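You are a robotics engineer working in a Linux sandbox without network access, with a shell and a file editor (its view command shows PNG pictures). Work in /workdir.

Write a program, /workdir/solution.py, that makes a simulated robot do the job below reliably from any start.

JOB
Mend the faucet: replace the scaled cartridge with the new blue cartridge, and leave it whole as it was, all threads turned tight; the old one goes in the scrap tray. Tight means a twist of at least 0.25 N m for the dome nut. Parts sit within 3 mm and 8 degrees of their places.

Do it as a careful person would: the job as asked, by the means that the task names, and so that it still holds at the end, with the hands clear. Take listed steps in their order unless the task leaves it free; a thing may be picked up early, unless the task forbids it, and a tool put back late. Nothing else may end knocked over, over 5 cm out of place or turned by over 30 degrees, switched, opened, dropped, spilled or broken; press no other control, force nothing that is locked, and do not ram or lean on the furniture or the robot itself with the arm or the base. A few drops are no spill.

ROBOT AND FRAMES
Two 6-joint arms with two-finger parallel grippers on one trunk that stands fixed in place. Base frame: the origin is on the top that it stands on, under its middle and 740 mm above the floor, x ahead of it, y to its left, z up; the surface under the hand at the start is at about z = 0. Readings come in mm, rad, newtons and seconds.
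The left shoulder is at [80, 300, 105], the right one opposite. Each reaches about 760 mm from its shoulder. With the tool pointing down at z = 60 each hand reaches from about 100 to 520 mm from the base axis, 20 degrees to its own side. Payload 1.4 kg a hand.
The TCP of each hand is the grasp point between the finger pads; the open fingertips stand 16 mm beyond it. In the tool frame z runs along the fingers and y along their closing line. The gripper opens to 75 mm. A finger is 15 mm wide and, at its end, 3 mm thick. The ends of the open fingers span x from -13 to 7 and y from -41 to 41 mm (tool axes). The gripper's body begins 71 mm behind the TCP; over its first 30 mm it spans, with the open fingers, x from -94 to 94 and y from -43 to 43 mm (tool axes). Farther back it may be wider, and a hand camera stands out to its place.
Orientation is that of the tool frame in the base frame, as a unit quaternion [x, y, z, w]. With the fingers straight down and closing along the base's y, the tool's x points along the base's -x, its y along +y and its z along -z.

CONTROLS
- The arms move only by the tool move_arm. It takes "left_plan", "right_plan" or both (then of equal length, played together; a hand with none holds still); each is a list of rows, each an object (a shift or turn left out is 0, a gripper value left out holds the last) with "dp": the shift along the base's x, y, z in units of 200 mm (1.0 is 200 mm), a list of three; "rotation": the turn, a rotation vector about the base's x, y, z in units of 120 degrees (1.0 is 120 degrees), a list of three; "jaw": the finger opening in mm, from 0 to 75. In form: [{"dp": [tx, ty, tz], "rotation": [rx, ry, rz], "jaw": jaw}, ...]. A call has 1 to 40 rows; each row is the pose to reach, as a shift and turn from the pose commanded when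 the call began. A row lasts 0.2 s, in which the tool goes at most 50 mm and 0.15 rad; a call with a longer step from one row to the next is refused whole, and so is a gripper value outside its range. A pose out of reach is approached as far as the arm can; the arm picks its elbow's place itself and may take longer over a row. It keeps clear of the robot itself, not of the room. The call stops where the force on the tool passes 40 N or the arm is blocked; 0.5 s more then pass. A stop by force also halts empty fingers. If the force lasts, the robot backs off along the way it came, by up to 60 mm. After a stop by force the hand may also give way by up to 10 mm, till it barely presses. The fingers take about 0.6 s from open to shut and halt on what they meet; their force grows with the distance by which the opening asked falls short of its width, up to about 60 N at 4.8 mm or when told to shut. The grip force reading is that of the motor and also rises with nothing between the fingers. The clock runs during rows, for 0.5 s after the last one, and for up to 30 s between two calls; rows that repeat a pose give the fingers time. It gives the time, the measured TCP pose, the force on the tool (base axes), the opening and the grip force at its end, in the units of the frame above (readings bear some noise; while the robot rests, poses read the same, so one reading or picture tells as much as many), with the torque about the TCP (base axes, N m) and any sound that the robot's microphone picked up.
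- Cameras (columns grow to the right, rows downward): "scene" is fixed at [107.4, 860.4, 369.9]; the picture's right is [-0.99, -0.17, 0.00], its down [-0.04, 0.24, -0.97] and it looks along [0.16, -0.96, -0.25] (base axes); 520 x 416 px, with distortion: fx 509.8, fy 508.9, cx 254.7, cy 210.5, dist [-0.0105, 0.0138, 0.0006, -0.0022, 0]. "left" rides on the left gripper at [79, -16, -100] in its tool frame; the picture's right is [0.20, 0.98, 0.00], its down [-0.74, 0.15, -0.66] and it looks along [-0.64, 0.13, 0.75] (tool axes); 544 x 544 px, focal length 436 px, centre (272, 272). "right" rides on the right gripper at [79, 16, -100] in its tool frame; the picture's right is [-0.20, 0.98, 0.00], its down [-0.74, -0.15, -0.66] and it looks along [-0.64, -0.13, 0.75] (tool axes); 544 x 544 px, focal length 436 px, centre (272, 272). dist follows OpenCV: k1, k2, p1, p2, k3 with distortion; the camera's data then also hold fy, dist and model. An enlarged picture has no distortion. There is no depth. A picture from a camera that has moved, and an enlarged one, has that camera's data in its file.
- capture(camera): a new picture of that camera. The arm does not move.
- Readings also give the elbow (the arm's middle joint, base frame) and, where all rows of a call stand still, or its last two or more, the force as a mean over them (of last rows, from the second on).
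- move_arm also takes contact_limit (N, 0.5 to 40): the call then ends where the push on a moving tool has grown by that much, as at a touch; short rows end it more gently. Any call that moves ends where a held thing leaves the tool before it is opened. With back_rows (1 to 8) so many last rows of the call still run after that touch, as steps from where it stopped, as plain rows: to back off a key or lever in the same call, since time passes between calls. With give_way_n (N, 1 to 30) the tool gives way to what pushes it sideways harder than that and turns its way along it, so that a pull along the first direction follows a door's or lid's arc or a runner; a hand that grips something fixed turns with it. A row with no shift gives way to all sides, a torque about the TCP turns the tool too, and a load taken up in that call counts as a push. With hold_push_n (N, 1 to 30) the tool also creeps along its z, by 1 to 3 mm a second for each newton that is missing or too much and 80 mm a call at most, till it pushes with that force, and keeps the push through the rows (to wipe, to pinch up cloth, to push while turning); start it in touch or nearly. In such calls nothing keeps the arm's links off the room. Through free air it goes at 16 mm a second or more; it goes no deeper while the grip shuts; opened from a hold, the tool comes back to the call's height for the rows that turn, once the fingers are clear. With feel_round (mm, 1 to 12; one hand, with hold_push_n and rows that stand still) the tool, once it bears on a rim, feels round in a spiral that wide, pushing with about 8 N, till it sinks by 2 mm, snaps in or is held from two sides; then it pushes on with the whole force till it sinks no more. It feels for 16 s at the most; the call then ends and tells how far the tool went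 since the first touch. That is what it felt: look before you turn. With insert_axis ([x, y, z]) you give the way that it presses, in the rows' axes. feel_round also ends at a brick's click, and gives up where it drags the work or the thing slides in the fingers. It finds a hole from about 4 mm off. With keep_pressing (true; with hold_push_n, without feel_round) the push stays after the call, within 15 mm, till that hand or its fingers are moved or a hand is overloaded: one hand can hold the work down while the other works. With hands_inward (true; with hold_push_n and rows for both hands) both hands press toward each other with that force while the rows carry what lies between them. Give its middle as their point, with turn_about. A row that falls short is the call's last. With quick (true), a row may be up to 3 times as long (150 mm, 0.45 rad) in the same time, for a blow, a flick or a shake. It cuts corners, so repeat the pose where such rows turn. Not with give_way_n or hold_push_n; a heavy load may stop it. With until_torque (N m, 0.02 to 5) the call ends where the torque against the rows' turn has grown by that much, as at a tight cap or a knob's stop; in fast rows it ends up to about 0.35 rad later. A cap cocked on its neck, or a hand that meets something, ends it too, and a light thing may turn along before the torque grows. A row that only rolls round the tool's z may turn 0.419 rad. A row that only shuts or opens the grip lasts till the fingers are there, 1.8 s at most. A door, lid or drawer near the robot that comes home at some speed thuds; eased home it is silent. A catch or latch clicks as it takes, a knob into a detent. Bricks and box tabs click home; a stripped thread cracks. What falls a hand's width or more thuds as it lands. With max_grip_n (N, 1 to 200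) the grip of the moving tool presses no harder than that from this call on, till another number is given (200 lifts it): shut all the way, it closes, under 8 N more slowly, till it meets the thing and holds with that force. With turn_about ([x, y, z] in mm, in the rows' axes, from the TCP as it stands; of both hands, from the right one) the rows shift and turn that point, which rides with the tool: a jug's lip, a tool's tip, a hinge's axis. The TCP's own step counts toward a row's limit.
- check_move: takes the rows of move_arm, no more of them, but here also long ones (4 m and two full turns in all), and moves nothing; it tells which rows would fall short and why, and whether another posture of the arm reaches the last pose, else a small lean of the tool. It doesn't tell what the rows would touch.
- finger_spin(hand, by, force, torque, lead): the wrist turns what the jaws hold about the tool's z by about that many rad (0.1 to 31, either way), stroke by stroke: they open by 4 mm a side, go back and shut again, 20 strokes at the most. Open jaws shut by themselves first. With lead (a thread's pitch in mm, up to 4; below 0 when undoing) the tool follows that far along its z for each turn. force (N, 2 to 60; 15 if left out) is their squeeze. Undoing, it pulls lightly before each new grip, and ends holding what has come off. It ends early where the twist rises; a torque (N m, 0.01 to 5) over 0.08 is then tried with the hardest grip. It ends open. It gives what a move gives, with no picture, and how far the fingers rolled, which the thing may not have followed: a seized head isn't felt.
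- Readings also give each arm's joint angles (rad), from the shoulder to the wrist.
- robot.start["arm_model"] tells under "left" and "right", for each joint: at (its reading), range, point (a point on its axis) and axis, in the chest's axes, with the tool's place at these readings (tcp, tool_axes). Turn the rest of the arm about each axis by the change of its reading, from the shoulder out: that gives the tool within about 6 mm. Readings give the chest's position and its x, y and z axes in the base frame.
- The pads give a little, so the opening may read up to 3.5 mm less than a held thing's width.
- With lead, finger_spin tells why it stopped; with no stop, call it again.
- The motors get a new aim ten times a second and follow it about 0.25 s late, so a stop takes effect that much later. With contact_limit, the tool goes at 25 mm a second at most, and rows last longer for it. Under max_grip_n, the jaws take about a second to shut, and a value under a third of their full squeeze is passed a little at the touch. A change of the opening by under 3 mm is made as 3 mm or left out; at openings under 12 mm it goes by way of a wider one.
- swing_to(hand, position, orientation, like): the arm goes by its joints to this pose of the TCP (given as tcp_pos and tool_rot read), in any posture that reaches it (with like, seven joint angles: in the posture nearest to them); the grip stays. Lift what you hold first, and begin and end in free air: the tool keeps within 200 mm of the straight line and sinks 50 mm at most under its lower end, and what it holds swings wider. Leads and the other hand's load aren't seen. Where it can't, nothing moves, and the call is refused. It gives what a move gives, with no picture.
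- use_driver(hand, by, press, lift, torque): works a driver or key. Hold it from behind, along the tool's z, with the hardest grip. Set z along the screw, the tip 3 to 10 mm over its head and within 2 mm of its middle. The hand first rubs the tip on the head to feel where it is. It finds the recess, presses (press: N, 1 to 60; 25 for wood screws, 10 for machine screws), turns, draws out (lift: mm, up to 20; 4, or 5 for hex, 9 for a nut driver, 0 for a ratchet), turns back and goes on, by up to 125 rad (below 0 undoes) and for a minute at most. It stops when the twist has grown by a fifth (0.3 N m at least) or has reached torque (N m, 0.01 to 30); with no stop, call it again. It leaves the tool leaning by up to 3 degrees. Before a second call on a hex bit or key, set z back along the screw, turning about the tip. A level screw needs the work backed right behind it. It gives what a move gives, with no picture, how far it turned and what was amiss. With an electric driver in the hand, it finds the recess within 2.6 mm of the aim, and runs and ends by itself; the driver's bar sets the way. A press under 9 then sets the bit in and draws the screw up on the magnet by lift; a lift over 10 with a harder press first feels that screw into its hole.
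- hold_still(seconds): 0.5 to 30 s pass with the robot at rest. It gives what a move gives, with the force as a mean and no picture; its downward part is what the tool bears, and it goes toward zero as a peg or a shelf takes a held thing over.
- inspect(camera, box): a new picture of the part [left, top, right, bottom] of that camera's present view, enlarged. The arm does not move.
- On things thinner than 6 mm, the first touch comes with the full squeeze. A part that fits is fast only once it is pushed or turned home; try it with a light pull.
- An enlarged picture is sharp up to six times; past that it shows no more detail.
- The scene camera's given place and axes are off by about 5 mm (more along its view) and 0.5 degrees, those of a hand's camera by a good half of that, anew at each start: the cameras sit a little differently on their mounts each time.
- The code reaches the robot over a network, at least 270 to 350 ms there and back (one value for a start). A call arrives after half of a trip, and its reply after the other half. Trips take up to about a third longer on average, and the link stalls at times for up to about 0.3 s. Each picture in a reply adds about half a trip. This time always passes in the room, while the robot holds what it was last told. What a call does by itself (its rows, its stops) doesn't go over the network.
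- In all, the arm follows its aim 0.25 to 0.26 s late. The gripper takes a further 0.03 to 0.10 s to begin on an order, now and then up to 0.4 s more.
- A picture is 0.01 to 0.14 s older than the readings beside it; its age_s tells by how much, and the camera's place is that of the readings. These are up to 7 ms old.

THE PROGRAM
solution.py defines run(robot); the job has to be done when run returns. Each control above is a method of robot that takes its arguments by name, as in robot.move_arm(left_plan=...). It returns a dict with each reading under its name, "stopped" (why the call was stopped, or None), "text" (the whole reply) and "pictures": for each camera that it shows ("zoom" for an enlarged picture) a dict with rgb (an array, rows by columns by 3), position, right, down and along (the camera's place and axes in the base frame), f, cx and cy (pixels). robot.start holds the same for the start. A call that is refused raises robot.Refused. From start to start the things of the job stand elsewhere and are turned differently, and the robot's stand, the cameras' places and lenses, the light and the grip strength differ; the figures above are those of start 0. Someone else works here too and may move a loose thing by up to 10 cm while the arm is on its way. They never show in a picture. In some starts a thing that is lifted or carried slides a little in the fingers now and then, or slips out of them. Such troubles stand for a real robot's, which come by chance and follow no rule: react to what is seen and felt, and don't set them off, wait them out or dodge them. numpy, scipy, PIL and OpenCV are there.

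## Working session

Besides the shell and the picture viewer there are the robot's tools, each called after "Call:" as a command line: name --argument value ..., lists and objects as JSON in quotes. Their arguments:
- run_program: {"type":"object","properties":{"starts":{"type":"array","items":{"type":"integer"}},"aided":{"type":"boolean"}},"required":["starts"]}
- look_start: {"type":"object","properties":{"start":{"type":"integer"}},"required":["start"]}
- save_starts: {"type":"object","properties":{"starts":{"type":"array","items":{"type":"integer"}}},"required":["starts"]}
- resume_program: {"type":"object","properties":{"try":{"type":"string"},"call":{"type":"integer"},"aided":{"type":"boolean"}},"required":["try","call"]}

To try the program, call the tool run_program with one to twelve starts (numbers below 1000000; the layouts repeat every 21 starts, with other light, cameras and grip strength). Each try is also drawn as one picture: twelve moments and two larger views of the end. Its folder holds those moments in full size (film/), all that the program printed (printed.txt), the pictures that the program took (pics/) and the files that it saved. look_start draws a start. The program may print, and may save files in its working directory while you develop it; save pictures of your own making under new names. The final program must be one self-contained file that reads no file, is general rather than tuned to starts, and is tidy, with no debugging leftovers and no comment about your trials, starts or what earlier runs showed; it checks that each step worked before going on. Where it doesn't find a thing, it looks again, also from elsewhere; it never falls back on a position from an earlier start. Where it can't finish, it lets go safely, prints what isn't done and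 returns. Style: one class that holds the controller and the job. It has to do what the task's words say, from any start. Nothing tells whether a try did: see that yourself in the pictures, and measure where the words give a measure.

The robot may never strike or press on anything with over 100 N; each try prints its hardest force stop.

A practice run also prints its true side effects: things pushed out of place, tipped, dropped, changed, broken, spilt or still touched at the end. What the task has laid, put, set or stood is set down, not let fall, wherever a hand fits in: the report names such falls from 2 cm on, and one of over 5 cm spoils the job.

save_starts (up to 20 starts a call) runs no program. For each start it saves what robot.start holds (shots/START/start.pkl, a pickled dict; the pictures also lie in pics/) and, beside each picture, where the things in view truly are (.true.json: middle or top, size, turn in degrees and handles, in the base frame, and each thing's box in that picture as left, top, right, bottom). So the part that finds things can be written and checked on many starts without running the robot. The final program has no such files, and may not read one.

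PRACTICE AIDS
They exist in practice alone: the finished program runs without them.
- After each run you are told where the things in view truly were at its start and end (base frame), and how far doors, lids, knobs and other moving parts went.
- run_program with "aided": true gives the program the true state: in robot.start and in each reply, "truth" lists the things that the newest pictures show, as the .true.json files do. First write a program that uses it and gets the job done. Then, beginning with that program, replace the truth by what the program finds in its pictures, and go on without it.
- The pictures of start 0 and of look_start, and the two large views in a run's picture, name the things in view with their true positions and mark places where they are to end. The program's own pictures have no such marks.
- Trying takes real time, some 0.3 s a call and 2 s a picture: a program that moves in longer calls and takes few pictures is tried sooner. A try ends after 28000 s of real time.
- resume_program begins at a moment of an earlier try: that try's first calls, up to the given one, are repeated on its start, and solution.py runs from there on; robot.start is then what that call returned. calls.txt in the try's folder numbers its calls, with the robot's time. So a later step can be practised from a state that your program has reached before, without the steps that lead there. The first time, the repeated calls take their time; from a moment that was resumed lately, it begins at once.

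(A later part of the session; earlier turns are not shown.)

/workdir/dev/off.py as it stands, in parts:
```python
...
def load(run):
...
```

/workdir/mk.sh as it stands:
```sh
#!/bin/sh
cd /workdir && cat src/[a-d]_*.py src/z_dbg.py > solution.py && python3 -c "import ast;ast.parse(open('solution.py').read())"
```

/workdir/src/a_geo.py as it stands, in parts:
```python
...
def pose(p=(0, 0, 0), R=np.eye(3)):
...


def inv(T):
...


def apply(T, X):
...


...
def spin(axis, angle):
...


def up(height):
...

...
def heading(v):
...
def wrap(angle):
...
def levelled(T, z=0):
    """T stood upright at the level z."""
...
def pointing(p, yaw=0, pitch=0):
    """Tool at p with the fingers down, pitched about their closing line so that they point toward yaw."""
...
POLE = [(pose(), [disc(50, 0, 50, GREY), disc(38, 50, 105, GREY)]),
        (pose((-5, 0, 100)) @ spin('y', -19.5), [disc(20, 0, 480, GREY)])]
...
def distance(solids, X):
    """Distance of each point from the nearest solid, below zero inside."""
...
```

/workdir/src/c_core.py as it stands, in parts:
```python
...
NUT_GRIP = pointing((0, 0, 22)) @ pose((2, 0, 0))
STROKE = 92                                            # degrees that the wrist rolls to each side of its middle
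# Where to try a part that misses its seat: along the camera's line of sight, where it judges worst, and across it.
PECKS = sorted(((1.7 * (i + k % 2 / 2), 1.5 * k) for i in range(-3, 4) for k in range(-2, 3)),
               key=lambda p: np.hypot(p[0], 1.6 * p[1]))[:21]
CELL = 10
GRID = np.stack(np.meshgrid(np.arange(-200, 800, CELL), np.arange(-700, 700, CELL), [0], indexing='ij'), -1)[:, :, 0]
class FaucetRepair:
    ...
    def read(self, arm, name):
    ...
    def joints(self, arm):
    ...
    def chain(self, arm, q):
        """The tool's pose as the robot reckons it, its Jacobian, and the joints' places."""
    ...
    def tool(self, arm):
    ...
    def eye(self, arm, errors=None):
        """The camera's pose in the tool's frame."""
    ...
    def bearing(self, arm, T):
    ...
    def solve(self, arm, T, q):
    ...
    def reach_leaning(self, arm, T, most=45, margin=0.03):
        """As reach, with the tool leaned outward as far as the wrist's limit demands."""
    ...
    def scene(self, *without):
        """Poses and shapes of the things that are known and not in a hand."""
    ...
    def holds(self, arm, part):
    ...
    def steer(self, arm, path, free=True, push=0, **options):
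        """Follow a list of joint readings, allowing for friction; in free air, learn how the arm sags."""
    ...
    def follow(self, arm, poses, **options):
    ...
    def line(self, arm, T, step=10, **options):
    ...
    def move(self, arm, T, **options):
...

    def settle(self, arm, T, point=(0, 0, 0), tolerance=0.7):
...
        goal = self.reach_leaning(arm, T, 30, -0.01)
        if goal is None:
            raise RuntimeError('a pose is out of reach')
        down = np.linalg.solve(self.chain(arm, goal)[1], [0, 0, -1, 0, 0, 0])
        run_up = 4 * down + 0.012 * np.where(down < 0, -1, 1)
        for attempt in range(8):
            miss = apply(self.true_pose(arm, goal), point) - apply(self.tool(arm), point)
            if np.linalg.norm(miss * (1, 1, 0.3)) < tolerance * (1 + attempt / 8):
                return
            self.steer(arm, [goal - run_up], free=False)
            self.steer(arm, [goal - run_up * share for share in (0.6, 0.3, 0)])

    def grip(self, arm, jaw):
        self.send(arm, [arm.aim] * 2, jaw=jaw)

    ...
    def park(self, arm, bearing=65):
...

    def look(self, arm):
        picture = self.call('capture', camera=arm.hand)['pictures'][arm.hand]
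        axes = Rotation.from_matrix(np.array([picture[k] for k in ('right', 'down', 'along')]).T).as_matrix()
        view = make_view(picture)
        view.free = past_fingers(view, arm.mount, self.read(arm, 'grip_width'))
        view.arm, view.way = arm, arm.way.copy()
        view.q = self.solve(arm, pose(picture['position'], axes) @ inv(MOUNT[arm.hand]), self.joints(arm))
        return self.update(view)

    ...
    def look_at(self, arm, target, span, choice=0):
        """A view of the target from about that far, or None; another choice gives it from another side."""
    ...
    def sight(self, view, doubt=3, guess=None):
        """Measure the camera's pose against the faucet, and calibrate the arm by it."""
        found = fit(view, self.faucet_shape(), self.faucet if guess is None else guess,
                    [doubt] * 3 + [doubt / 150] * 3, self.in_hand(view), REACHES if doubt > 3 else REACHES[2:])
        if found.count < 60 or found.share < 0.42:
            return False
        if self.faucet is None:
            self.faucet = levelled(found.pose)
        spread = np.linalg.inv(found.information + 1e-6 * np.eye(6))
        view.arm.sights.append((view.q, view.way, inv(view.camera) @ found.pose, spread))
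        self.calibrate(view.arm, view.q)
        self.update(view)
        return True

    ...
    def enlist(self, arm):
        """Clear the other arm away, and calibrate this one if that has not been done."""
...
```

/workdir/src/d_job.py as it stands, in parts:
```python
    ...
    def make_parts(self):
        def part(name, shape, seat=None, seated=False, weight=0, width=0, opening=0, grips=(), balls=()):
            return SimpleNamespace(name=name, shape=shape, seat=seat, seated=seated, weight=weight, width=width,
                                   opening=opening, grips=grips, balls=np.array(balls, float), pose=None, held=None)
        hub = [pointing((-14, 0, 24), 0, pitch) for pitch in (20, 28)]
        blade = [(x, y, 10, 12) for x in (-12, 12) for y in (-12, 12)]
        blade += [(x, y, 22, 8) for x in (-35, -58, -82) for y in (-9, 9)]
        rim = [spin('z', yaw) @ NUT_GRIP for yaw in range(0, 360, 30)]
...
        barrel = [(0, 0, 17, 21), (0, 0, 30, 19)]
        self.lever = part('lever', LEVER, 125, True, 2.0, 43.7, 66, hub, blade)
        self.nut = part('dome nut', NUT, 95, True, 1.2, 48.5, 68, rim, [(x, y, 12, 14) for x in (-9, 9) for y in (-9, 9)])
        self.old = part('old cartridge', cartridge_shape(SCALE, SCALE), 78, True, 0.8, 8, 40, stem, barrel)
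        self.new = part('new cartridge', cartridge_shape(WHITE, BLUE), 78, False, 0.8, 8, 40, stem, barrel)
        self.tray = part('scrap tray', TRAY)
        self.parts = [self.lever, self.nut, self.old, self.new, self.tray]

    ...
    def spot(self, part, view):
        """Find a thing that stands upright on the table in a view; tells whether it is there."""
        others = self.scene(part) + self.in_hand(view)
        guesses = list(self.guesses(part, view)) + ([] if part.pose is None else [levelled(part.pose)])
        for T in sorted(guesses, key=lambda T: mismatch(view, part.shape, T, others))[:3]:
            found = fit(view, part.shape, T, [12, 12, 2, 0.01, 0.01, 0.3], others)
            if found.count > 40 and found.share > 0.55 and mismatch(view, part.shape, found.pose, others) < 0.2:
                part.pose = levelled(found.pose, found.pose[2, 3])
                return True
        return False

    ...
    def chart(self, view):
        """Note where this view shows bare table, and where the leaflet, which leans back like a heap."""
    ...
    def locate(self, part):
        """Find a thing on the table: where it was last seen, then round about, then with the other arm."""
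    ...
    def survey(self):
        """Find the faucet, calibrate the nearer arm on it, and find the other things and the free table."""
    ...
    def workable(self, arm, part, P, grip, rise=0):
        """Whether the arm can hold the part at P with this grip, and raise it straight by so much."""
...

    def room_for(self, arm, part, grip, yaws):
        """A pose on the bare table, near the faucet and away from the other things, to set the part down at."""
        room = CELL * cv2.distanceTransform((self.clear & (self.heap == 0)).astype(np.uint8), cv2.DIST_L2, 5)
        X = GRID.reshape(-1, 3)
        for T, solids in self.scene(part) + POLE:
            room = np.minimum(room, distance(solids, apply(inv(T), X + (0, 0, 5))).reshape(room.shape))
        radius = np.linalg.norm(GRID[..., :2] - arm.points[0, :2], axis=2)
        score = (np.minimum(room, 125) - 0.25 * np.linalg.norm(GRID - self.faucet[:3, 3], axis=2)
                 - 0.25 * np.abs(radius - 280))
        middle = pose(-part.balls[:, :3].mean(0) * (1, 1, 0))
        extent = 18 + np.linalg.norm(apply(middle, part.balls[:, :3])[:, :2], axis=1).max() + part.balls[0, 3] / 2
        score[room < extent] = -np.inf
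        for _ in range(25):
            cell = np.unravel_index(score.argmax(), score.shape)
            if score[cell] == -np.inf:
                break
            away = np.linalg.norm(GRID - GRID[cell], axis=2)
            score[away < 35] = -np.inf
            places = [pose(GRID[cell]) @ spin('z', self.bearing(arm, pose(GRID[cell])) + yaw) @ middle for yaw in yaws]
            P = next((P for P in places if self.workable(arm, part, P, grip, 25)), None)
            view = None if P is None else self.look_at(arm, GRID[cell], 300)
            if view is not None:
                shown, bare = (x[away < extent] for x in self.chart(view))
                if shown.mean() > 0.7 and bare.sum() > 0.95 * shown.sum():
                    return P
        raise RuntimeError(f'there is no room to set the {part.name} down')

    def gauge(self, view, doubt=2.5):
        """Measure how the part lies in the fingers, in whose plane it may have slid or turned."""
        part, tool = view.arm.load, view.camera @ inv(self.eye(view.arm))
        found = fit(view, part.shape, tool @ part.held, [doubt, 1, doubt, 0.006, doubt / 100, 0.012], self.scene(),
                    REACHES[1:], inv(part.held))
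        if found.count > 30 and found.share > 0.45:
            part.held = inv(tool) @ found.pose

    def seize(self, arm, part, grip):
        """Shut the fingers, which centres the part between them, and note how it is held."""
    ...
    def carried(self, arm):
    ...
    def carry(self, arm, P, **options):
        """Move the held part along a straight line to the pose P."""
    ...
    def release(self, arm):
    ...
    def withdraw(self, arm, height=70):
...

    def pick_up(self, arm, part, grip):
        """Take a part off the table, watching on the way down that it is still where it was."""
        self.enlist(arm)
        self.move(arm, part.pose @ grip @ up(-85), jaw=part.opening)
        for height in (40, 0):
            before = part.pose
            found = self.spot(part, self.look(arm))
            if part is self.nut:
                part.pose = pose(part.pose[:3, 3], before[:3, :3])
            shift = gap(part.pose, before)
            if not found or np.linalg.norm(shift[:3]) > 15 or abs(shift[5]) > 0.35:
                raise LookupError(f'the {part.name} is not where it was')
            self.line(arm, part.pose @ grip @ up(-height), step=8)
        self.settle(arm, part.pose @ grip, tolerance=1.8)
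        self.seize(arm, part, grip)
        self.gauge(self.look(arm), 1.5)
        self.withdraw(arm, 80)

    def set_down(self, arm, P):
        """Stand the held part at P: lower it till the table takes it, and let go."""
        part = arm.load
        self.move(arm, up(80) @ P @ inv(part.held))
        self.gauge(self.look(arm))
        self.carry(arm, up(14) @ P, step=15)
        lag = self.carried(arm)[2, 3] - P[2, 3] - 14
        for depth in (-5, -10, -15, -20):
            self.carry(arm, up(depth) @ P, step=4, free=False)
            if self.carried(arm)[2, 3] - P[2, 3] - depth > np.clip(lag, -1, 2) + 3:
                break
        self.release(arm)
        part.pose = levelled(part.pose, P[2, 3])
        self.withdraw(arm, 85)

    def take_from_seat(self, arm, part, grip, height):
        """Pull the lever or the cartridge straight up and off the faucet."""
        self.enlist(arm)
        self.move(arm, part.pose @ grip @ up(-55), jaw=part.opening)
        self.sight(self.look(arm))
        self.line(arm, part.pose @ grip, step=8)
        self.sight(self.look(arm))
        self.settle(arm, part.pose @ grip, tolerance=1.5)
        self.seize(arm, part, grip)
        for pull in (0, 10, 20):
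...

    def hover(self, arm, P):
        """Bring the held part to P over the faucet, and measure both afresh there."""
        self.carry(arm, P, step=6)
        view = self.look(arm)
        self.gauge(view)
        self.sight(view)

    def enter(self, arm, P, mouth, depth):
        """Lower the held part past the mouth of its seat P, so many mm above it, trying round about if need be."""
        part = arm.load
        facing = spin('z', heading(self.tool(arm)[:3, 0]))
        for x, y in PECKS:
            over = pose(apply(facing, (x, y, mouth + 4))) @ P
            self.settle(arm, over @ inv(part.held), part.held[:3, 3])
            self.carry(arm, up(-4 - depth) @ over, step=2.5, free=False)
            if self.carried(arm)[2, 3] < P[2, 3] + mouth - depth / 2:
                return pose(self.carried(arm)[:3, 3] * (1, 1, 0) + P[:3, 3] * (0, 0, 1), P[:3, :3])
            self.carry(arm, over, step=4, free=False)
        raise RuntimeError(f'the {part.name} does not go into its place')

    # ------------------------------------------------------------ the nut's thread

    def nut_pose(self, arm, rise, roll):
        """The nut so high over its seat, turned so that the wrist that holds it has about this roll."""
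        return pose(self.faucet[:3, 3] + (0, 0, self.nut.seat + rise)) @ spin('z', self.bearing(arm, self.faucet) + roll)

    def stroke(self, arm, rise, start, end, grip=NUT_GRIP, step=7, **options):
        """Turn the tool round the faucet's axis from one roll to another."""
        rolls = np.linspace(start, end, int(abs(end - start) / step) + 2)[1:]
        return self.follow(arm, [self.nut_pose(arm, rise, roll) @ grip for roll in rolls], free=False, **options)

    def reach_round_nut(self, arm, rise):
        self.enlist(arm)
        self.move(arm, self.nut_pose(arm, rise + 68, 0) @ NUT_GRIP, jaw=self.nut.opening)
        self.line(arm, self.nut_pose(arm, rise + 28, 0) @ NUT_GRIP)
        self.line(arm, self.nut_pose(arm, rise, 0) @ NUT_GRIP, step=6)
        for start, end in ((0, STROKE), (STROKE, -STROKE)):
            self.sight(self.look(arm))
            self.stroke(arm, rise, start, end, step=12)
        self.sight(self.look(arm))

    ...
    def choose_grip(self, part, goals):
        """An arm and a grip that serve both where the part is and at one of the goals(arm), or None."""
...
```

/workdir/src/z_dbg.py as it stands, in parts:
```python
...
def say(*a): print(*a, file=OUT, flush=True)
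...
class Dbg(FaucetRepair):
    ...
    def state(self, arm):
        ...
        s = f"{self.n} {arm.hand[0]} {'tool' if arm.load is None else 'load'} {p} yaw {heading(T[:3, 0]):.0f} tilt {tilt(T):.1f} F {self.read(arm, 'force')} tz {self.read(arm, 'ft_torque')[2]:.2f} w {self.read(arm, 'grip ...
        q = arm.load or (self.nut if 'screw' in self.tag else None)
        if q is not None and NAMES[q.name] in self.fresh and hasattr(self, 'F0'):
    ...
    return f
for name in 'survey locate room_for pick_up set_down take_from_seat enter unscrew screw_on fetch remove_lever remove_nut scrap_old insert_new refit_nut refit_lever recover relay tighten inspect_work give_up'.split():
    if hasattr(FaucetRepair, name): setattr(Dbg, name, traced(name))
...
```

```bash
cd /workdir && sed -n '/> insert_new/,$p' runs/023_start21/dbg.txt | cut -c1-230
```

```text
> insert_new 115 t=296.9
> fetch 115 t=296.9 new cartridge
> locate 115 t=296.9 new cartridge
  spot 117 new cartridge True [(236, 0.99, 0.08)] (array([217.2, 296.2,  -0.6]), 'err [-1.1  2.  -0.6] yaw 1 tilt 0/0')
> pick_up 117 t=305.3 new cartridge
  spot 120 new cartridge True [(241, 0.99, 0.06)] (array([217.5, 293.8,  -1.6]), 'err [-0.8 -0.4 -1.6] yaw 0 tilt 0/0')
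  spot 122 new cartridge True [(229, 0.97, 0.06)] (array([217. , 293.2,  -1.3]), 'err [-1.3 -1.  -1.3] yaw 0 tilt 0/0')
    settle 0 [0.2 0.  1.4] 123 l tool [-81.4 196.8  66.6] yaw 92 tilt 161.9 F [0.6 0.8 0.7] tz -0.01 w 40.0 g 0.1
  gauge 125 new cartridge 177 0.98 [-0.5 -0.4  0.1  0.1 -0.1 -0.1] err [ 0.5 -1.4 -1.2] yaw 1 tilt 0/0
  gauge 129 new cartridge 154 0.91 [ 0.   0.2  0.2 -0.1  0.3  0.1] err [-0.1 -1.7 -1.9] yaw 0 tilt 0/0
  sight 129 l True 90 0.70 [-1.3  0.  -0.6  0.2  0.1  0.1]
  gauge 131 new cartridge 163 0.94 [ 0.1  0.1 -0.1 -0.1 -0.1  0.2] err [-0.  -1.3 -1.9] yaw -0 tilt 1/1
  sight 131 l True 120 0.73 [-0.3 -0.4 -0.7 -0.  -0.2  0.3]
> enter 131 t=333.7
    settle 3 [ 0.8 -0.2 -0.4] 137 l load [  0.8  -0.2 109.6] yaw 0 tilt 0.1 F [ 1.8 -1.8  1.1] tz -0.05 w 8.0 g 59.8 | true [  0.5   3.  111. ] yaw 0 tilt 0
    go 138 l load [ -0.3   0.2 105.6] yaw 0 tilt 1.3 F [ 1.6 -0.4  5.9] tz -0.04 w 8.0 g 60.0 | true [ -1.5   4.  107. ] yaw 0 tilt 1  lag5 -3
    go 139 l load [ -1.6   1.2 112.3] yaw 0 tilt 0.5 F [-2.4  2.4 -1.6] tz -0.02 w 8.0 g 59.3 | true [ -2.5   4.  114. ] yaw 0 tilt 1  lag5 -1
    settle 2 [-0.2  0.4  1.3] 143 l load [ -0.2  -1.3 111.3] yaw -0 tilt 0.3 F [ 2.3 -0.7  0.7] tz -0.06 w 8.0 g 60.1 | true [ -0.5   2.  113. ] yaw 0 tilt 0
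    go 144 l load [ 0.1 -2.3 94.9] yaw 0 tilt 0.3 F [ 2.1 -0.9  1.8] tz -0.03 w 8.0 g 59.8 | true [ 0.5  1.  97. ] yaw 0 tilt 0  lag5 8
    go 145 l load [-0.3 -2.3 76. ] yaw 0 tilt 0.3 F [ 1.6 -0.8  6. ] tz -0.03 w 8.0 g 59.4 | true [-0.5  1.  78. ] yaw 0 tilt 0 {'push': 6} lag5 9
    go 146 l load [-0.6 -1.7 75.1] yaw 0 tilt 0.5 F [0.4 0.1 5.8] tz -0.03 w 8.0 g 60.2 | true [-0.5  1.  78. ] yaw 0 tilt 0 {'push': 12} lag5 10
> refit_nut 149 t=363.5
> locate 149 t=363.5 dome nut
  spot 151 dome nut True [(143, 0.67, 0.05)] (array([163.7,   6.6,  -0.1]), 'err [ 0.9 -0.4 -0.1] yaw 117 tilt 0/0')
> pick_up 151 t=368.7 dome nut
  spot 153 dome nut True [(213, 1.0, 0.01)] (array([162.8,   8.8,   0.2]), 'err [-0.   1.7  0.2] yaw 115 tilt 0/0')
  spot 155 dome nut True [(174, 0.84, 0.01)] (array([162.8,   7.6,  -0.1]), 'err [ 0.   0.6 -0.1] yaw 45 tilt 0/0')
    settle 0 [-0.9 -0.1  1.1] 156 l tool [-137.2  -91.    23. ] yaw 109 tilt 179.5 F [ 0.6 -0.1  2. ] tz 0.03 w 68.0 g 0.2
  gauge 158 dome nut 127 0.73 [-0.7  0.2 -1.  -0.1  0.4 -0. ] err [ 0.6 -0.3  0.9] yaw 44 tilt 0/0
> screw_on 159 t=384.4
  gauge 162 dome nut 105 0.54 [-0.5  0.1  0.2 -0.1 -1.6  0. ] err [-0.1 -0.2 -0.3] yaw 44 tilt 2/2
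  sight 162 l True 222 0.63 [-1.   0.2  0.4  0.1  0.2 -0.1]
  gauge 164 dome nut 114 0.55 [ 0.  -0.2 -0.1  0.1  1.3  0. ] err [-0.2 -1.3 -0.4] yaw 45 tilt 1/1
  sight 164 l True 209 0.65 [-0.9 -0.  -0.2 -0.2  0.2 -0. ]
> enter 164 t=394.9
    settle 3 [ 0.2  0.3 -0.9] 170 l load [  0.2   0.3 121.6] yaw 22 tilt 0.6 F [ 1.6 -1.9 -0.6] tz -0.02 w 47.6 g 60.4 | true [ -1.   1. 122.] yaw -23 tilt 0
    go 171 l load [  0.4   0.5 106.7] yaw 22 tilt 0.9 F [ 1.6 -1.5  4. ] tz 0.00 w 47.6 g 59.9 | true [ -1.   1. 107.] yaw -23 tilt 1  lag5 2
    go 172 l load [-0.9 -1.6 98.3] yaw 44 tilt 1.2 F [ 3.3 -3.3  4.9] tz -1.01 w 49.2 g 60.1 | true [  0.   0. 100.] yaw -13 tilt 0 {'push': 4} lag5 143
    go 173 l load [ 2.5  0.8 96.9] yaw -131 tilt 0.3 F [ 2.  -1.2  2.8] tz 0.08 w 48.8 g 59.6 | true [ 0.  0. 99.] yaw 171 tilt 0 {'push': 4, 'until_torque': 0.4} lag5 -29
    go 176 l tool [ -2.5  -2.9 121.4] yaw -128 tilt 179.6 F [ 0.9 -2.   0.7] tz -0.04 w 68.0 g 0.1 | true [ 0.  0. 99.] yaw 171 tilt 0  lag5 22
    go 178 l tool [  3.    1.6 119.3] yaw 49 tilt 179.6 F [ 4.4 -1.6  2. ] tz 0.08 w 49.2 g 60.0 | true [ 0.  0. 98.] yaw -12 tilt 0 {'until_torque': 0.4} lag5 -22
    go 180 l tool [ -2.6  -0.7 118.8] yaw -128 tilt 179.7 F [ 1.9 -1.3  0.9] tz -0.01 w 68.0 g 0.1 | true [ 0.  0. 98.] yaw -12 tilt 0  lag5 24
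    go 182 l tool [  2.    0.8 117.1] yaw 49 tilt 179.6 F [ 2.4 -2.   0.7] tz 0.08 w 48.8 g 59.3 | true [ 0.  0. 98.] yaw 164 tilt 0 {'until_torque': 0.4} lag5 -19
    go 184 l tool [ -1.9  -1.1 118.9] yaw -128 tilt 179.7 F [ 1.6 -1.8  0.4] tz -0.03 w 67.6 g 0.0 | true [ 0.  0. 98.] yaw 164 tilt 0  lag5 24
    go 186 l tool [  2.7   1.3 117.4] yaw 49 tilt 179.7 F [ 2.   0.1 -0.1] tz 0.07 w 48.0 g 58.0 | true [ 0.  0. 97.] yaw -22 tilt 0 {'until_torque': 0.4} lag5 -22
    go 188 l tool [ -2.7  -2.3 118.2] yaw -128 tilt 179.9 F [ 1.3 -2.   0.5] tz -0.04 w 68.0 g 0.0 | true [ 0.  0. 97.] yaw -22 tilt 0  lag5 18
    go 192 l tool [  2.9   1.8 116.4] yaw 48 tilt 179.9 F [ 3.6 -0.6 -0.1] tz 0.08 w 47.6 g 60.1 | true [ 0.  0. 96.] yaw 154 tilt 0 {'until_torque': 0.4} lag5 -17
    go 194 l tool [ -2.9  -1.2 117.2] yaw -128 tilt 179.8 F [2.  0.4 1.1] tz -0.03 w 67.6 g 0.1 | true [ 0.  0. 96.] yaw 154 tilt 0  lag5 20
    go 198 l tool [  3.    0.6 116.3] yaw 50 tilt 179.6 F [ 4.  -3.   3.3] tz 0.35 w 47.6 g 59.2 | true [ 0.  0. 95.] yaw -26 tilt 0 {'until_torque': 0.4} lag5 -41
    go 200 l tool [ -2.2  -1.6 116.6] yaw -128 tilt 179.7 F [ 2.6 -0.9  1.8] tz -0.05 w 67.6 g 0.0 | true [ 0.  0. 95.] yaw -26 tilt 0  lag5 22
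   ! 202 ['stopped in row 6 (left hand): the torque grew by the amount asked; the commanded pose is now the measured one'] [(47.6, 58.3), (0.0, 46.3)]
    go 202 l tool [ -0.9  -2.9 116.8] yaw -133 tilt 179.6 F [-0.5  0.1  0.9] tz 0.01 w 47.6 g 58.3 | true [ 0.  0. 95.] yaw -29 tilt 0 {'until_torque': 0.4} lag5 0
> refit_lever 205 t=565.0
> fetch 205 t=565.0 lever
> locate 205 t=565.0 lever
  spot 207 lever True [(227, 0.95, 0.02)] (array([399.1, 304.9,  -0.3]), 'err [ 2.4  2.  -0.8] yaw -0 tilt 0/0')
> pick_up 207 t=569.1 lever
  spot 209 lever True [(210, 0.88, 0.02)] (array([401.3, 302.6,   0.5]), 'err [ 4.5 -0.3 -0. ] yaw -1 tilt 0/0')
  spot 211 lever True [(203, 0.81, 0.02)] (array([401.3, 303.5,   0.4]), 'err [ 4.5  0.6 -0.1] yaw -1 tilt 0/0')
    settle 0 [-1.5  0.9 -0.3] 212 l tool [ 87.3 204.   24.1] yaw 180 tilt 160.3 F [-0.6  0.7  1.9] tz -0.06 w 67.6 g 0.1
  gauge 214 lever 146 0.90 [-1.  -0.6 -0.6  0.2 -0.5  0.1] err [ 5.2 -0.5  0.8] yaw -1 tilt 1/0
  gauge 218 lever 87 0.58 [ 0.3  0.3 -0.8 -0.1 -0.1 -0.2] err [ 1.6 -1.3 -0. ] yaw -0 tilt 0/1
  sight 218 l False 48 0.67 [ 1.2 -0.  -1.  -0.1 -0.2 -0.1]
  gauge 220 lever 93 0.62 [-0.   0.   0.1 -0.1  0.   0. ] err [ 2.7 -0.8  0.2] yaw -0 tilt 0/1
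  sight 220 l False 51 0.61 [ 0.9  0.2  0.9 -0.  -0.  -0.2]
> enter 220 t=592.3
    settle 2 [-0.2 -0.8 -0.3] 224 l load [ -0.2  -0.8 147.7] yaw 1 tilt 0.2 F [ 2.2 -1.7 -0.1] tz -0.05 w 43.6 g 60.3 | true [ -2.    1.  147.5] yaw 0 tilt 1
    go 225 l load [  1.2  -1.2 134.3] yaw 0 tilt 0.5 F [ 1.8 -1.8 -0.7] tz 0.02 w 43.6 g 59.8 | true [ -1.    0.  133.5] yaw 0 tilt 0  lag5 -23
    go 226 l load [  1.4  -1.6 124.6] yaw 0 tilt 0.2 F [-0.3 -0.5  8.3] tz 0.04 w 43.6 g 60.3 | true [  0.    0.  125.5] yaw 0 tilt 0 {'push': 6} lag5 -19
    go 227 l load [  1.6  -1.3 124. ] yaw 0 tilt 0.3 F [-1.2 -0.3  8.4] tz 0.01 w 43.6 g 59.6 | true [  0.    0.  125.5] yaw 0 tilt 0 {'push': 12} lag5 -18
    go 228 l load [  1.1  -1.6 122.9] yaw 0 tilt 0.2 F [-0.2  0.4 12.6] tz 0.01 w 43.6 g 60.6 | true [  0.    0.  125.5] yaw 0 tilt 0 {'push': 18} lag5 -16
   ! 229 ['heard: snap'] [(43.6, 60.1), (0.0, 45.7)]
    go 229 l load [  0.4  -1.9 121.2] yaw 0 tilt 0.4 F [-2.3  2.7 18.3] tz -0.01 w 43.6 g 60.1 | true [  0.    0.  124.5] yaw 0 tilt 0 {'push': 25} lag5 -16
    go 230 l load [ -0.8  -0.7 117.3] yaw 0 tilt 1.1 F [-0.6  1.4 21.2] tz -0.05 w 43.6 g 60.0 | true [  0.    0.  124.5] yaw 0 tilt 0 {'push': 32} lag5 -17
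```

```bash
cd /workdir && cat > solution.py <<'E'
import numpy as np
def run(robot):
    r = robot.start; q0 = r['left_joint angles'][6]
    def go(deg):
        r = robot.move_arm(left_plan=[dict(rotation=[0, 0, -deg / 120])])
        t = [x['yaw'] for x in r['truth'] if x['name'] == 'dome nut']
        return r, t
    total = 0
    for k in range(44):
        r, t = go(1.5); total += 1.5
        print(total, round(np.degrees(r['left_joint angles'][6] - q0), 1), r['left_ft_torque'][2], t, [l for l in r['text'].split('\n') if 'heard' in l or 'stopped' in l])
E
```

```text
(no output)
```

Call:
resume_program --try "023_start21" --call 201 --aided true

```text
start 21: the program ran to its end; ended at 605 s after 44 calls; force stops 0; side effects: mx knurled nut is still touched; picture: runs/024_start21/film.png
truly, at the start (base frame, mm): blue cartridge middle [234.0, 294.0, 33.0], turned -89.0 degrees; dome nut middle [315.0, 100.0, 108.0], turned -90.0 degrees; lever handle middle [282.0, 100.0, 138.0], turned -90.0 degrees; scrap tray middle [338.0, -122.0, 15.0], turned -71.0 degrees; leaflet middle [594.0, 56.0, 133.0], turned -101.0 degrees; pen pot middle [710.0, -450.0, 49.0], turned -90.0 degrees; tool box lid middle [699.0, 590.0, 167.0], turned to -0.0 degrees (shut 0.0, open 105.0); tool box middle [700.0, 590.0, 62.0], turned -90.0 degrees
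truly, at the end (base frame, mm): blue cartridge middle [313.0, 101.0, 111.0], turned -90.0 degrees; dome nut middle [315.0, 100.0, 108.0], turned -136.0 degrees; lever handle middle [381.0, 302.0, 14.0], turned -90.0 degrees; scaled cartridge middle [335.0, -125.0, 37.0], turned -149.0 degrees; scrap tray middle [338.0, -122.0, 15.0], turned -71.0 degrees; leaflet middle [594.0, 56.0, 133.0], turned -101.0 degrees
truly, parts that move: tool box lid turns from 0 (shut) to 105 (open) degrees: -0 at the start, -0 to -0 on the way, -0 at the end
1.5 -0.1 -0.02 [-116.0] []
3.0 -0.2 0.14 [-116.0] []
4.5 -0.9 0.25 [-116.0] []
6.0 -1.6 0.4 [-116.0] []
7.5 -2.6 0.39 [-117.0] []
9.0 -3.7 0.46 [-117.0] []
10.5 -5.2 0.52 [-118.0] []
12.0 -6.0 0.57 [-119.0] []
13.5 -7.9 0.66 [-121.0] []
15.0 -8.8 0.73 [-121.0] []
16.5 -9.6 0.77 [-122.0] []
18.0 -10.9 0.82 [-123.0] []
19.5 -11.9 0.89 [-124.0] []
21.0 -13.4 0.98 [-125.0] []
22.5 -14.7 1.02 [-126.0] []
24.0 -15.8 1.13 [-127.0] []
25.5 -16.5 1.16 [-127.0] []
27.0 -18.1 1.2 [-128.0] []
28.5 -19.3 1.31 [-129.0] []
30.0 -20.2 1.36 [-130.0] []
31.5 -21.3 1.45 [-131.0] []
33.0 -22.0 1.46 [-131.0] []
34.5 -23.3 1.38 [-132.0] []
36.0 -24.8 1.44 [-132.0] []
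37.5 -26.5 1.32 [-132.0] []
39.0 -28.6 1.25 [-132.0] []
40.5 -30.3 1.2 [-133.0] []
42.0 -31.4 1.36 [-133.0] []
43.5 -31.8 1.48 [-133.0] []
45.0 -32.4 1.66 [-133.0] []
46.5 -33.4 1.73 [-134.0] []
48.0 -38.9 0.67 [-135.0] []
49.5 -41.4 0.67 [-135.0] []
51.0 -43.6 0.56 [-135.0] []
52.5 -45.4 0.43 [-135.0] []
54.0 -47.2 0.33 [-135.0] []
55.5 -49.8 0.24 [-135.0] []
57.0 -50.5 0.4 [-135.0] []
58.5 -51.0 0.52 [-135.0] []
60.0 -51.7 0.67 [-135.0] []
61.5 -52.2 0.73 [-135.0] []
63.0 -52.7 0.9 [-135.0] []
64.5 -53.5 1.0 [-136.0] []
66.0 -54.2 1.13 [-136.0] []
```

```bash
cd /workdir && cat > dev/ed.py <<'E'
G='/workdir/src/a_geo.py'; V='/workdir/src/b_vis.py'; C='/workdir/src/c_core.py'; D='/workdir/src/d_job.py'; Z='/workdir/src/z_dbg.py'
def sub(f, a, b):
    s=open(f).read(); assert s.count(a) == 1, (f, a, s.count(a)); open(f,'w').write(s.replace(a,b))
def span(f, a, b, new):
    s=open(f).read(); i=s.index(a); k=len(s) if b is None else s.index(b, i + 1); open(f,'w').write(s[:i]+new+s[k:])
E
cd dev && python3 - <<'E'
from ed import *
span(C, "    def settle(", "    def grip(", '''    def come_down(self, arm, T):
        """Reach T from a little higher up, always the same way, so that friction and backlash act alike."""
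        goal = self.reach_leaning(arm, T, 30, -0.01)
        if goal is None:
            raise RuntimeError('a pose is out of reach')
        down = np.linalg.solve(self.chain(arm, goal)[1], [0, 0, -1, 0, 0, 0])
        run_up = 4 * down + 0.012 * np.where(down < 0, -1, 1)
        self.steer(arm, [goal - run_up], free=False)
        self.steer(arm, [goal - run_up * share for share in (0.6, 0.3, 0)])

    def settle(self, arm, T, tolerance, point=(0, 0, 0)):
        """Come down to T again and again, till friction leaves this point of the tool right over its place."""
        for attempt in range(7):
            miss = apply(T, point) - apply(self.tool(arm), point)
            if np.linalg.norm(miss * (1, 1, 0.35)) < tolerance * (1 + attempt / 8):
                return
            self.come_down(arm, T)

''')
sub(C, "if found.count < 60 or found.share < 0.42:", "if found.count < (60 if doubt > 3 else 40) or found.share < 0.42:")
sub(D, """        hub = [pointing((-14, 0, 24), 0, pitch) for pitch in (20, 28)]
""", """        hub = [pointing((-14, 0, 24), yaw, pitch) for yaw in (0, 180) for pitch in (20, 28, 5)]
""")
sub(D, """        rim = [spin('z', yaw) @ NUT_GRIP for yaw in range(0, 360, 30)]
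        stem = [spin('z', yaw) @ pointing((-4, 0, 66.5), 0, pitch) for pitch in (18, 26, 34) for yaw in (0, -90, 90, 180)]
""", """        rim = [spin('z', yaw) @ NUT_GRIP for yaw in (0, 45, -45, 90, -90, 135, -135, 180)]
        stem = [spin('z', yaw) @ pointing((-3, 0, 66.5), 0, pitch)
                for pitch in (18, 26, 34, 4) for yaw in (0, -90, 90, 180)]
""")
sub(D, """                part.pose = levelled(found.pose, found.pose[2, 3])
""", """                turn = part.pose if part is self.nut else levelled(found.pose)
                part.pose = pose(found.pose[:3, 3], levelled(turn)[:3, :3])
""")
span(D, "    def room_for(", "    def gauge(", '''    def choose_grip(self, part, P, goals, arms):
        """An arm and a grip that serve both at P and at one of the poses and rises of goals(arm), or None."""
        for arm in arms:
            for grip in part.grips:
                if (self.workable(arm, part, P, grip, 42 if part.seated else 20)
                        and any(self.workable(arm, part, goal, grip, rise) for goal, rise in goals(arm))):
                    return arm, grip
        return None

    def room_for(self, arm, part, grip, suits=lambda P: True, taker=None):
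        """A pose on the bare table, near the faucet and away from the other things, to set the part down at."""
        taker = taker or arm
        room = CELL * cv2.distanceTransform((self.clear & (self.heap == 0)).astype(np.uint8), cv2.DIST_L2, 5)
        for T, solids in self.scene(part) + POLE:
            room = np.minimum(room, distance(solids, apply(inv(T), GRID.reshape(-1, 3) + (0, 0, 5))).reshape(room.shape))
        strain = sum(np.abs(np.linalg.norm(GRID[..., :2] - a.points[0, :2], axis=2) - 280) ** 2 for a in (arm, taker))
        score = np.minimum(room, 125) - 0.25 * np.linalg.norm(GRID - self.faucet[:3, 3], axis=2) - strain / 700
        middle = pose(-part.balls[:, :3].mean(0) * (1, 1, 0))
        extent = 18 + np.linalg.norm(apply(middle, part.balls[:, :3])[:, :2], axis=1).max() + part.balls[0, 3] / 2
        score[room < extent] = -np.inf
        for _ in range(25):
            cell = np.unravel_index(score.argmax(), score.shape)
            if score[cell] == -np.inf:
                break
            away = np.linalg.norm(GRID - GRID[cell], axis=2)
            score[away < 35] = -np.inf
            handy = pose(GRID[cell]) @ spin('z', self.bearing(taker, pose(GRID[cell])))
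            places = [handy @ spin('z', yaw) @ middle for yaw in sorted(range(-150, 181, 30), key=abs)]
            P = next((P for P in places if self.workable(arm, part, P, grip, 25) and suits(P)), None)
            view = None if P is None else self.look_at(arm, GRID[cell], 300)
            if view is not None:
                shown, bare = (x[away < extent] for x in self.chart(view))
                if shown.mean() > (0.7 if arm.load is None else 0.3) and bare.sum() > 0.95 * shown.sum():
                    return P
        raise RuntimeError(f'there is no room to set the {part.name} down')

''')
span(D, "    def pick_up(", "    def set_down(", '''    def still_there(self, part, arm):
        """Look again at a thing that the hand is close to; tells whether it is about where it was."""
        before = part.pose
        found = self.spot(part, self.look(arm))
        turn = abs(wrap(heading(part.pose[:3, 0]) - heading(before[:3, 0])))
        return found and np.linalg.norm(part.pose[:3, 3] - before[:3, 3]) < 18 and (turn < 20 or part is self.tray)

    def pick_up(self, arm, part, grip):
        """Take a part off the table, watching on the way down that it is still where it was."""
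        self.enlist(arm)
        self.move(arm, part.pose @ grip @ up(-85), jaw=part.opening)
        for height in (40, 0):
            if not self.still_there(part, arm):
                raise LookupError(f'the {part.name} is not where it was')
            self.line(arm, part.pose @ grip @ up(-height), step=8)
        self.settle(arm, part.pose @ grip, 1.8)
        self.seize(arm, part, grip)
        self.gauge(self.look(arm), 1.5)
        self.withdraw(arm, 80)

    def fetch(self, part, goals, arms):
        """Pick a part up so that it can go to one of the goals, first standing it elsewhere if need be."""
        for _ in range(3):
            self.locate(part)
            choice = self.choose_grip(part, part.pose, goals, arms)
            if choice is not None:
                self.pick_up(choice[0], part, choice[1])
                return choice[0]
            choice = self.choose_grip(part, part.pose, lambda arm: [(part.pose, 0)], (self.arm, self.helper))
            if choice is None:
                break
            arm, grip = choice
            self.enlist(arm)
            place = self.room_for(arm, part, grip, lambda P: self.choose_grip(part, P, goals, arms), arms[0])
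            self.pick_up(arm, part, grip)
            self.set_down(arm, place)
        raise RuntimeError(f'the {part.name} stands where no hand can take it')

''')
sub(D, "self.settle(arm, part.pose @ grip, tolerance=1.5)", "self.settle(arm, part.pose @ grip, 1.5)")
span(D, "    def hover(", None, '''    def hover(self, arm, P):
        """Bring the held part to P over the faucet, and measure both afresh there."""
        self.carry(arm, P, step=6)
        self.come_down(arm, P @ inv(arm.load.held))
        view = self.look(arm)
        self.gauge(view)
        self.sight(view)

    def enter(self, arm, seat, mouth, depth):
        """Lower the held part by some depth into a mouth that lies so high over its seat, trying round about.

        Returns the seat as the part has found it.
        """
        part, facing = arm.load, spin('z', heading(self.tool(arm)[:3, 0]))
        for count, (x, y) in enumerate(PECKS):
            if count % 7 == 0:
                self.hover(arm, up(mouth + 7) @ seat)
            over = pose(apply(facing, (x, y, mouth + 3.5))) @ seat
            self.come_down(arm, over @ inv(part.held))
            self.settle(arm, over @ inv(part.held), 0.7, part.held[:3, 3])
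            self.carry(arm, up(-3.5 - depth) @ over, step=2.5, free=False)
            if self.carried(arm)[2, 3] < seat[2, 3] + mouth - 0.55 * depth:
                return pose(np.r_[self.carried(arm)[:2, 3], seat[2, 3]], seat[:3, :3])
            self.carry(arm, over, step=4, free=False)
        self.withdraw(arm, 45)
        raise RuntimeError(f'the {part.name} does not go into its place')

    def comes_up(self, arm):
        """Try what the fingers hold with a light pull, and come back if it stays."""
        before = self.tool(arm)
        self.line(arm, up(9) @ before, step=3, free=False)
        if self.tool(arm)[2, 3] > before[2, 3] + 4.5:
            return True
        self.line(arm, before, step=3, free=False)
        return False

    # ------------------------------------------------------------ the nut's thread

    def nut_pose(self, rise, roll):
        """The nut so high over its seat, turned so that the wrist that holds it has about this roll."""
        return (pose(self.faucet[:3, 3] + (0, 0, self.nut.seat + rise))
                @ spin('z', self.bearing(self.arm, self.faucet) + roll))

    def stroke(self, rise, start, end, step=7, **options):
        """Turn the tool round the faucet's axis from one roll to another."""
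        grip = NUT_GRIP if self.arm.load is None else inv(self.nut.held)
        rolls = np.linspace(start, end, int(abs(end - start) / step) + 2)[1:]
        return self.follow(self.arm, [self.nut_pose(rise, roll) @ grip for roll in rolls], free=False, **options)

    def reach_round_nut(self, rise):
        """Lower the open fingers round the nut, and sight the faucet from both ends of a stroke."""
        arm = self.arm
        self.enlist(arm)
        self.move(arm, self.nut_pose(rise + 68, 0) @ NUT_GRIP, jaw=self.nut.opening)
        self.line(arm, self.nut_pose(rise + 28, 0) @ NUT_GRIP)
        self.sight(self.look(arm))
        self.line(arm, self.nut_pose(rise, 0) @ NUT_GRIP, step=6)
        for start, end in ((0, STROKE), (STROKE, -STROKE)):
            self.stroke(rise, start, end, step=12)
            self.sight(self.look(arm))

    def grip_nut(self, rise, roll):
        self.settle(self.arm, self.nut_pose(rise, roll) @ NUT_GRIP, 3)
        self.grip(self.arm, 0)
        if not self.holds(self.arm, self.nut):
            raise LookupError('the fingers did not get hold of the dome nut')

    def unscrew(self):
        """Undo the nut stroke by stroke till it follows a light pull, and lift it off."""
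        arm, nut = self.arm, self.nut
        self.reach_round_nut(nut.undone)
        for _ in range(12):
            self.grip_nut(nut.undone, -STROKE)
            self.stroke(nut.undone + 1, -STROKE, STROKE, until_torque=2)
            nut.undone = min(nut.undone + 0.75, 4.5)
            if nut.undone > 3.5:
                self.stroke(nut.undone + 0.25, STROKE, STROKE - 5)
                if self.comes_up(arm):
                    nut.pose = self.tool(arm) @ inv(NUT_GRIP)
                    self.seize(arm, nut, NUT_GRIP)
                    self.carry(arm, self.nut_pose(32, STROKE - 5), step=5)
                    return self.carry(arm, self.nut_pose(72, STROKE - 5))
            self.grip(arm, nut.opening)
            self.stroke(nut.undone, STROKE, -STROKE, step=12)
        raise RuntimeError('the dome nut does not come off')

    def start_thread(self):
        """Set the held nut on its thread and give it half a turn under a light push."""
        arm, nut = self.arm, self.nut
        nut.held = nut.held @ spin('z', heading(inv(nut.held)[:3, 1]) - 90)
        self.move(arm, self.nut_pose(72, STROKE) @ inv(nut.held))
        self.gauge(self.look(arm))
        self.hover(arm, self.nut_pose(60, STROKE))
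        self.carry(arm, self.nut_pose(32, STROKE), step=6)
        self.enter(arm, self.nut_pose(4.5, STROKE), 7.5, 9)
        self.stroke(4, STROKE, -STROKE, step=5, push=4, until_torque=0.5)
        nut.seated, nut.undone = True, 3.75
        self.release(arm)

    def tighten(self):
        """Run the nut down and pull it tight; tells whether it got tight, and that at the end of its thread."""
        arm, nut = self.arm, self.nut
        for _ in range(9):
            self.stroke(nut.undone + 0.5, -STROKE, STROKE, step=12)
            self.grip_nut(nut.undone + 0.5, STROKE)
            nut.undone = max(nut.undone - 0.75, 0)
            stopped = self.stroke(nut.undone, STROKE, -STROKE, step=5, until_torque=0.45)
            if stopped:
                for _ in range(12):
                    turned = np.radians(2.5) * -arm.axes[5, 2]
                    self.send(arm, [arm.aim + turned * np.eye(6)[5]])
                    if abs(self.read(arm, 'ft_torque')[2]) > TIGHT:
                        self.steer(arm, [self.joints(arm)], free=False)
                        return nut.undone < 1.6
            self.grip(arm, nut.opening)
        return False

    # ------------------------------------------------------------ the steps of the job

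    def remove_lever(self):
        if self.lever.seated:
            self.enlist(self.arm)
            grip = self.lever.grips[0]
            place = self.room_for(self.arm, self.lever, grip)
            self.take_from_seat(self.arm, self.lever, grip, 34)
            self.set_down(self.arm, place)

    def remove_nut(self):
        if self.nut.seated:
            self.enlist(self.arm)
            place = self.room_for(self.arm, self.nut, NUT_GRIP)
            self.unscrew()
            self.set_down(self.arm, place)

    def tray_places(self, arm):
        middle = pose(self.tray.pose[:3, 3] * (1, 1, 0) + (0, 0, 4))
        return [(middle @ spin('z', self.bearing(arm, middle) + yaw), 35) for yaw in (0, 30, -30, 90, -90, 180)]

    def scrap_old(self):
        old, arms = self.old, (self.arm, self.helper)
        if old.seated:
            arm, grip = self.choose_grip(old, old.pose, self.tray_places, arms) or (self.arm, old.grips[0])
            self.take_from_seat(arm, old, grip, 40)
        else:
            arm = self.fetch(old, self.tray_places, arms)
        for _ in range(4):
            self.locate(self.tray)
            grip = inv(old.held)
            place = next((P for P, rise in self.tray_places(arm) if self.workable(arm, old, P, grip, rise)), None)
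            if place is None:
                break
            self.move(arm, place @ grip @ up(-100))
            if self.still_there(self.tray, arm):
                return self.set_down(arm, pose(self.tray_places(arm)[0][0][:3, 3], place[:3, :3]))
        self.set_down(arm, self.room_for(arm, old, inv(old.held)))
        raise LookupError('the scrap tray is out of the reach of this hand')

    def insert_new(self):
        arm, new = self.arm, self.new
        seat = self.faucet @ up(new.seat)
        self.fetch(new, lambda arm: [(seat, 42)], [arm])
        self.move(arm, up(60) @ seat @ inv(new.held))
        self.hover(arm, up(58) @ seat)
        seat = self.enter(arm, seat, 29, 10)
        for yaw in (0, 4, -4, 8, -8):
            self.carry(arm, seat @ spin('z', yaw), step=3, free=False, push=6)
            if self.carried(arm)[2, 3] < new.seat + 3:
                self.carry(arm, seat, free=False, push=14)
                new.seated = True
                self.release(arm)
                return self.withdraw(arm, 45)
        self.withdraw(arm, 60)
        raise RuntimeError('the key of the new cartridge does not go into its slot')

    def refit_nut(self):
        arm, nut = self.arm, self.nut
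        if nut.seated:
            self.reach_round_nut(nut.undone)
        else:
            self.fetch(nut, lambda arm: [(self.nut_pose(0, roll), 25) for roll in (0, 120, 240)], [arm])
            self.start_thread()
        tight = self.tighten()
        self.grip(arm, nut.opening)
        self.withdraw(arm, 30)
        self.withdraw(arm, 45)
        if not tight:
            self.remove_nut()
            raise LookupError('the dome nut did not run down its thread')

    def refit_lever(self):
        arm, lever = self.arm, self.lever
        seat = self.faucet @ up(lever.seat)
        self.fetch(lever, lambda arm: [(seat, 32)], [arm])
        self.move(arm, up(50) @ seat @ inv(lever.held))
        self.hover(arm, up(48) @ seat)
        seat = self.enter(arm, seat, 19, 10)
        for push in (8, 18, 25, 32, 40):
            self.carry(arm, seat, step=3, free=False, push=push)
            if (self.heard or push > 30) and not self.comes_up(arm):
                lever.seated = True
                self.release(arm)
                return self.withdraw(arm, 55)
        self.withdraw(arm, 50)
        raise RuntimeError('the lever does not click on')

    def recover(self):
        """After a slip or a miss: open the empty hands and raise them."""
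        for arm in self.arms:
            if self.tool(arm)[2, 3] < 200:
                self.grip(arm, 70)
                self.withdraw(arm, 60)
        for part in self.parts:
            if not part.seated and part.pose[2, 3] > 10:
                for choice in range(3):
                    self.look_at(self.arm, part.pose[:3, 3] * (1, 1, 0.4), 330, choice)
                raise RuntimeError('slipped')

    def work(self):
        self.survey()
        for step in (self.remove_lever, self.remove_nut, self.scrap_old, self.insert_new, self.refit_nut, self.refit_lever):
            for attempts_left in range(5, -1, -1):
                try:
                    step()
                    break
                except LookupError as trouble:
                    if not attempts_left:
                        raise RuntimeError(trouble)
                    self.recover()
        self.park(self.arm)
''')
sub(D, "        self.parts = [self.lever,", "        self.nut.undone = 0\n        self.parts = [self.lever,")
sub(C, "# Where to try a part", "TIGHT = 0.75                                           # N m on the nut, the wrist's own friction included\n# Where to try a part")
span(Z, "    def settle(", "    def look(", '''    def settle(self, arm, T, tol, point=(0, 0, 0)):
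        n = self.n; super().settle(arm, T, tol, point)
        if self.n > n or tol < 2.5: say('    settle', (self.n - n) // 2, apply(self.tool(arm), point) - apply(T, point), self.state(arm))
    def send(self, arm, aims, **k):
        r = super().send(arm, aims, **k)
        if self.tag == 'tighten' and len(aims) == 1: say('    twist', self.state(arm))
        return r
''')
sub(Z, "if 'screw' in self.tag else None", "if self.tag in ('unscrew', 'tighten') else None")
sub(Z, "unscrew screw_on", "unscrew start_thread")
E
cd .. && ./mk.sh
```

```text
(no output)
```

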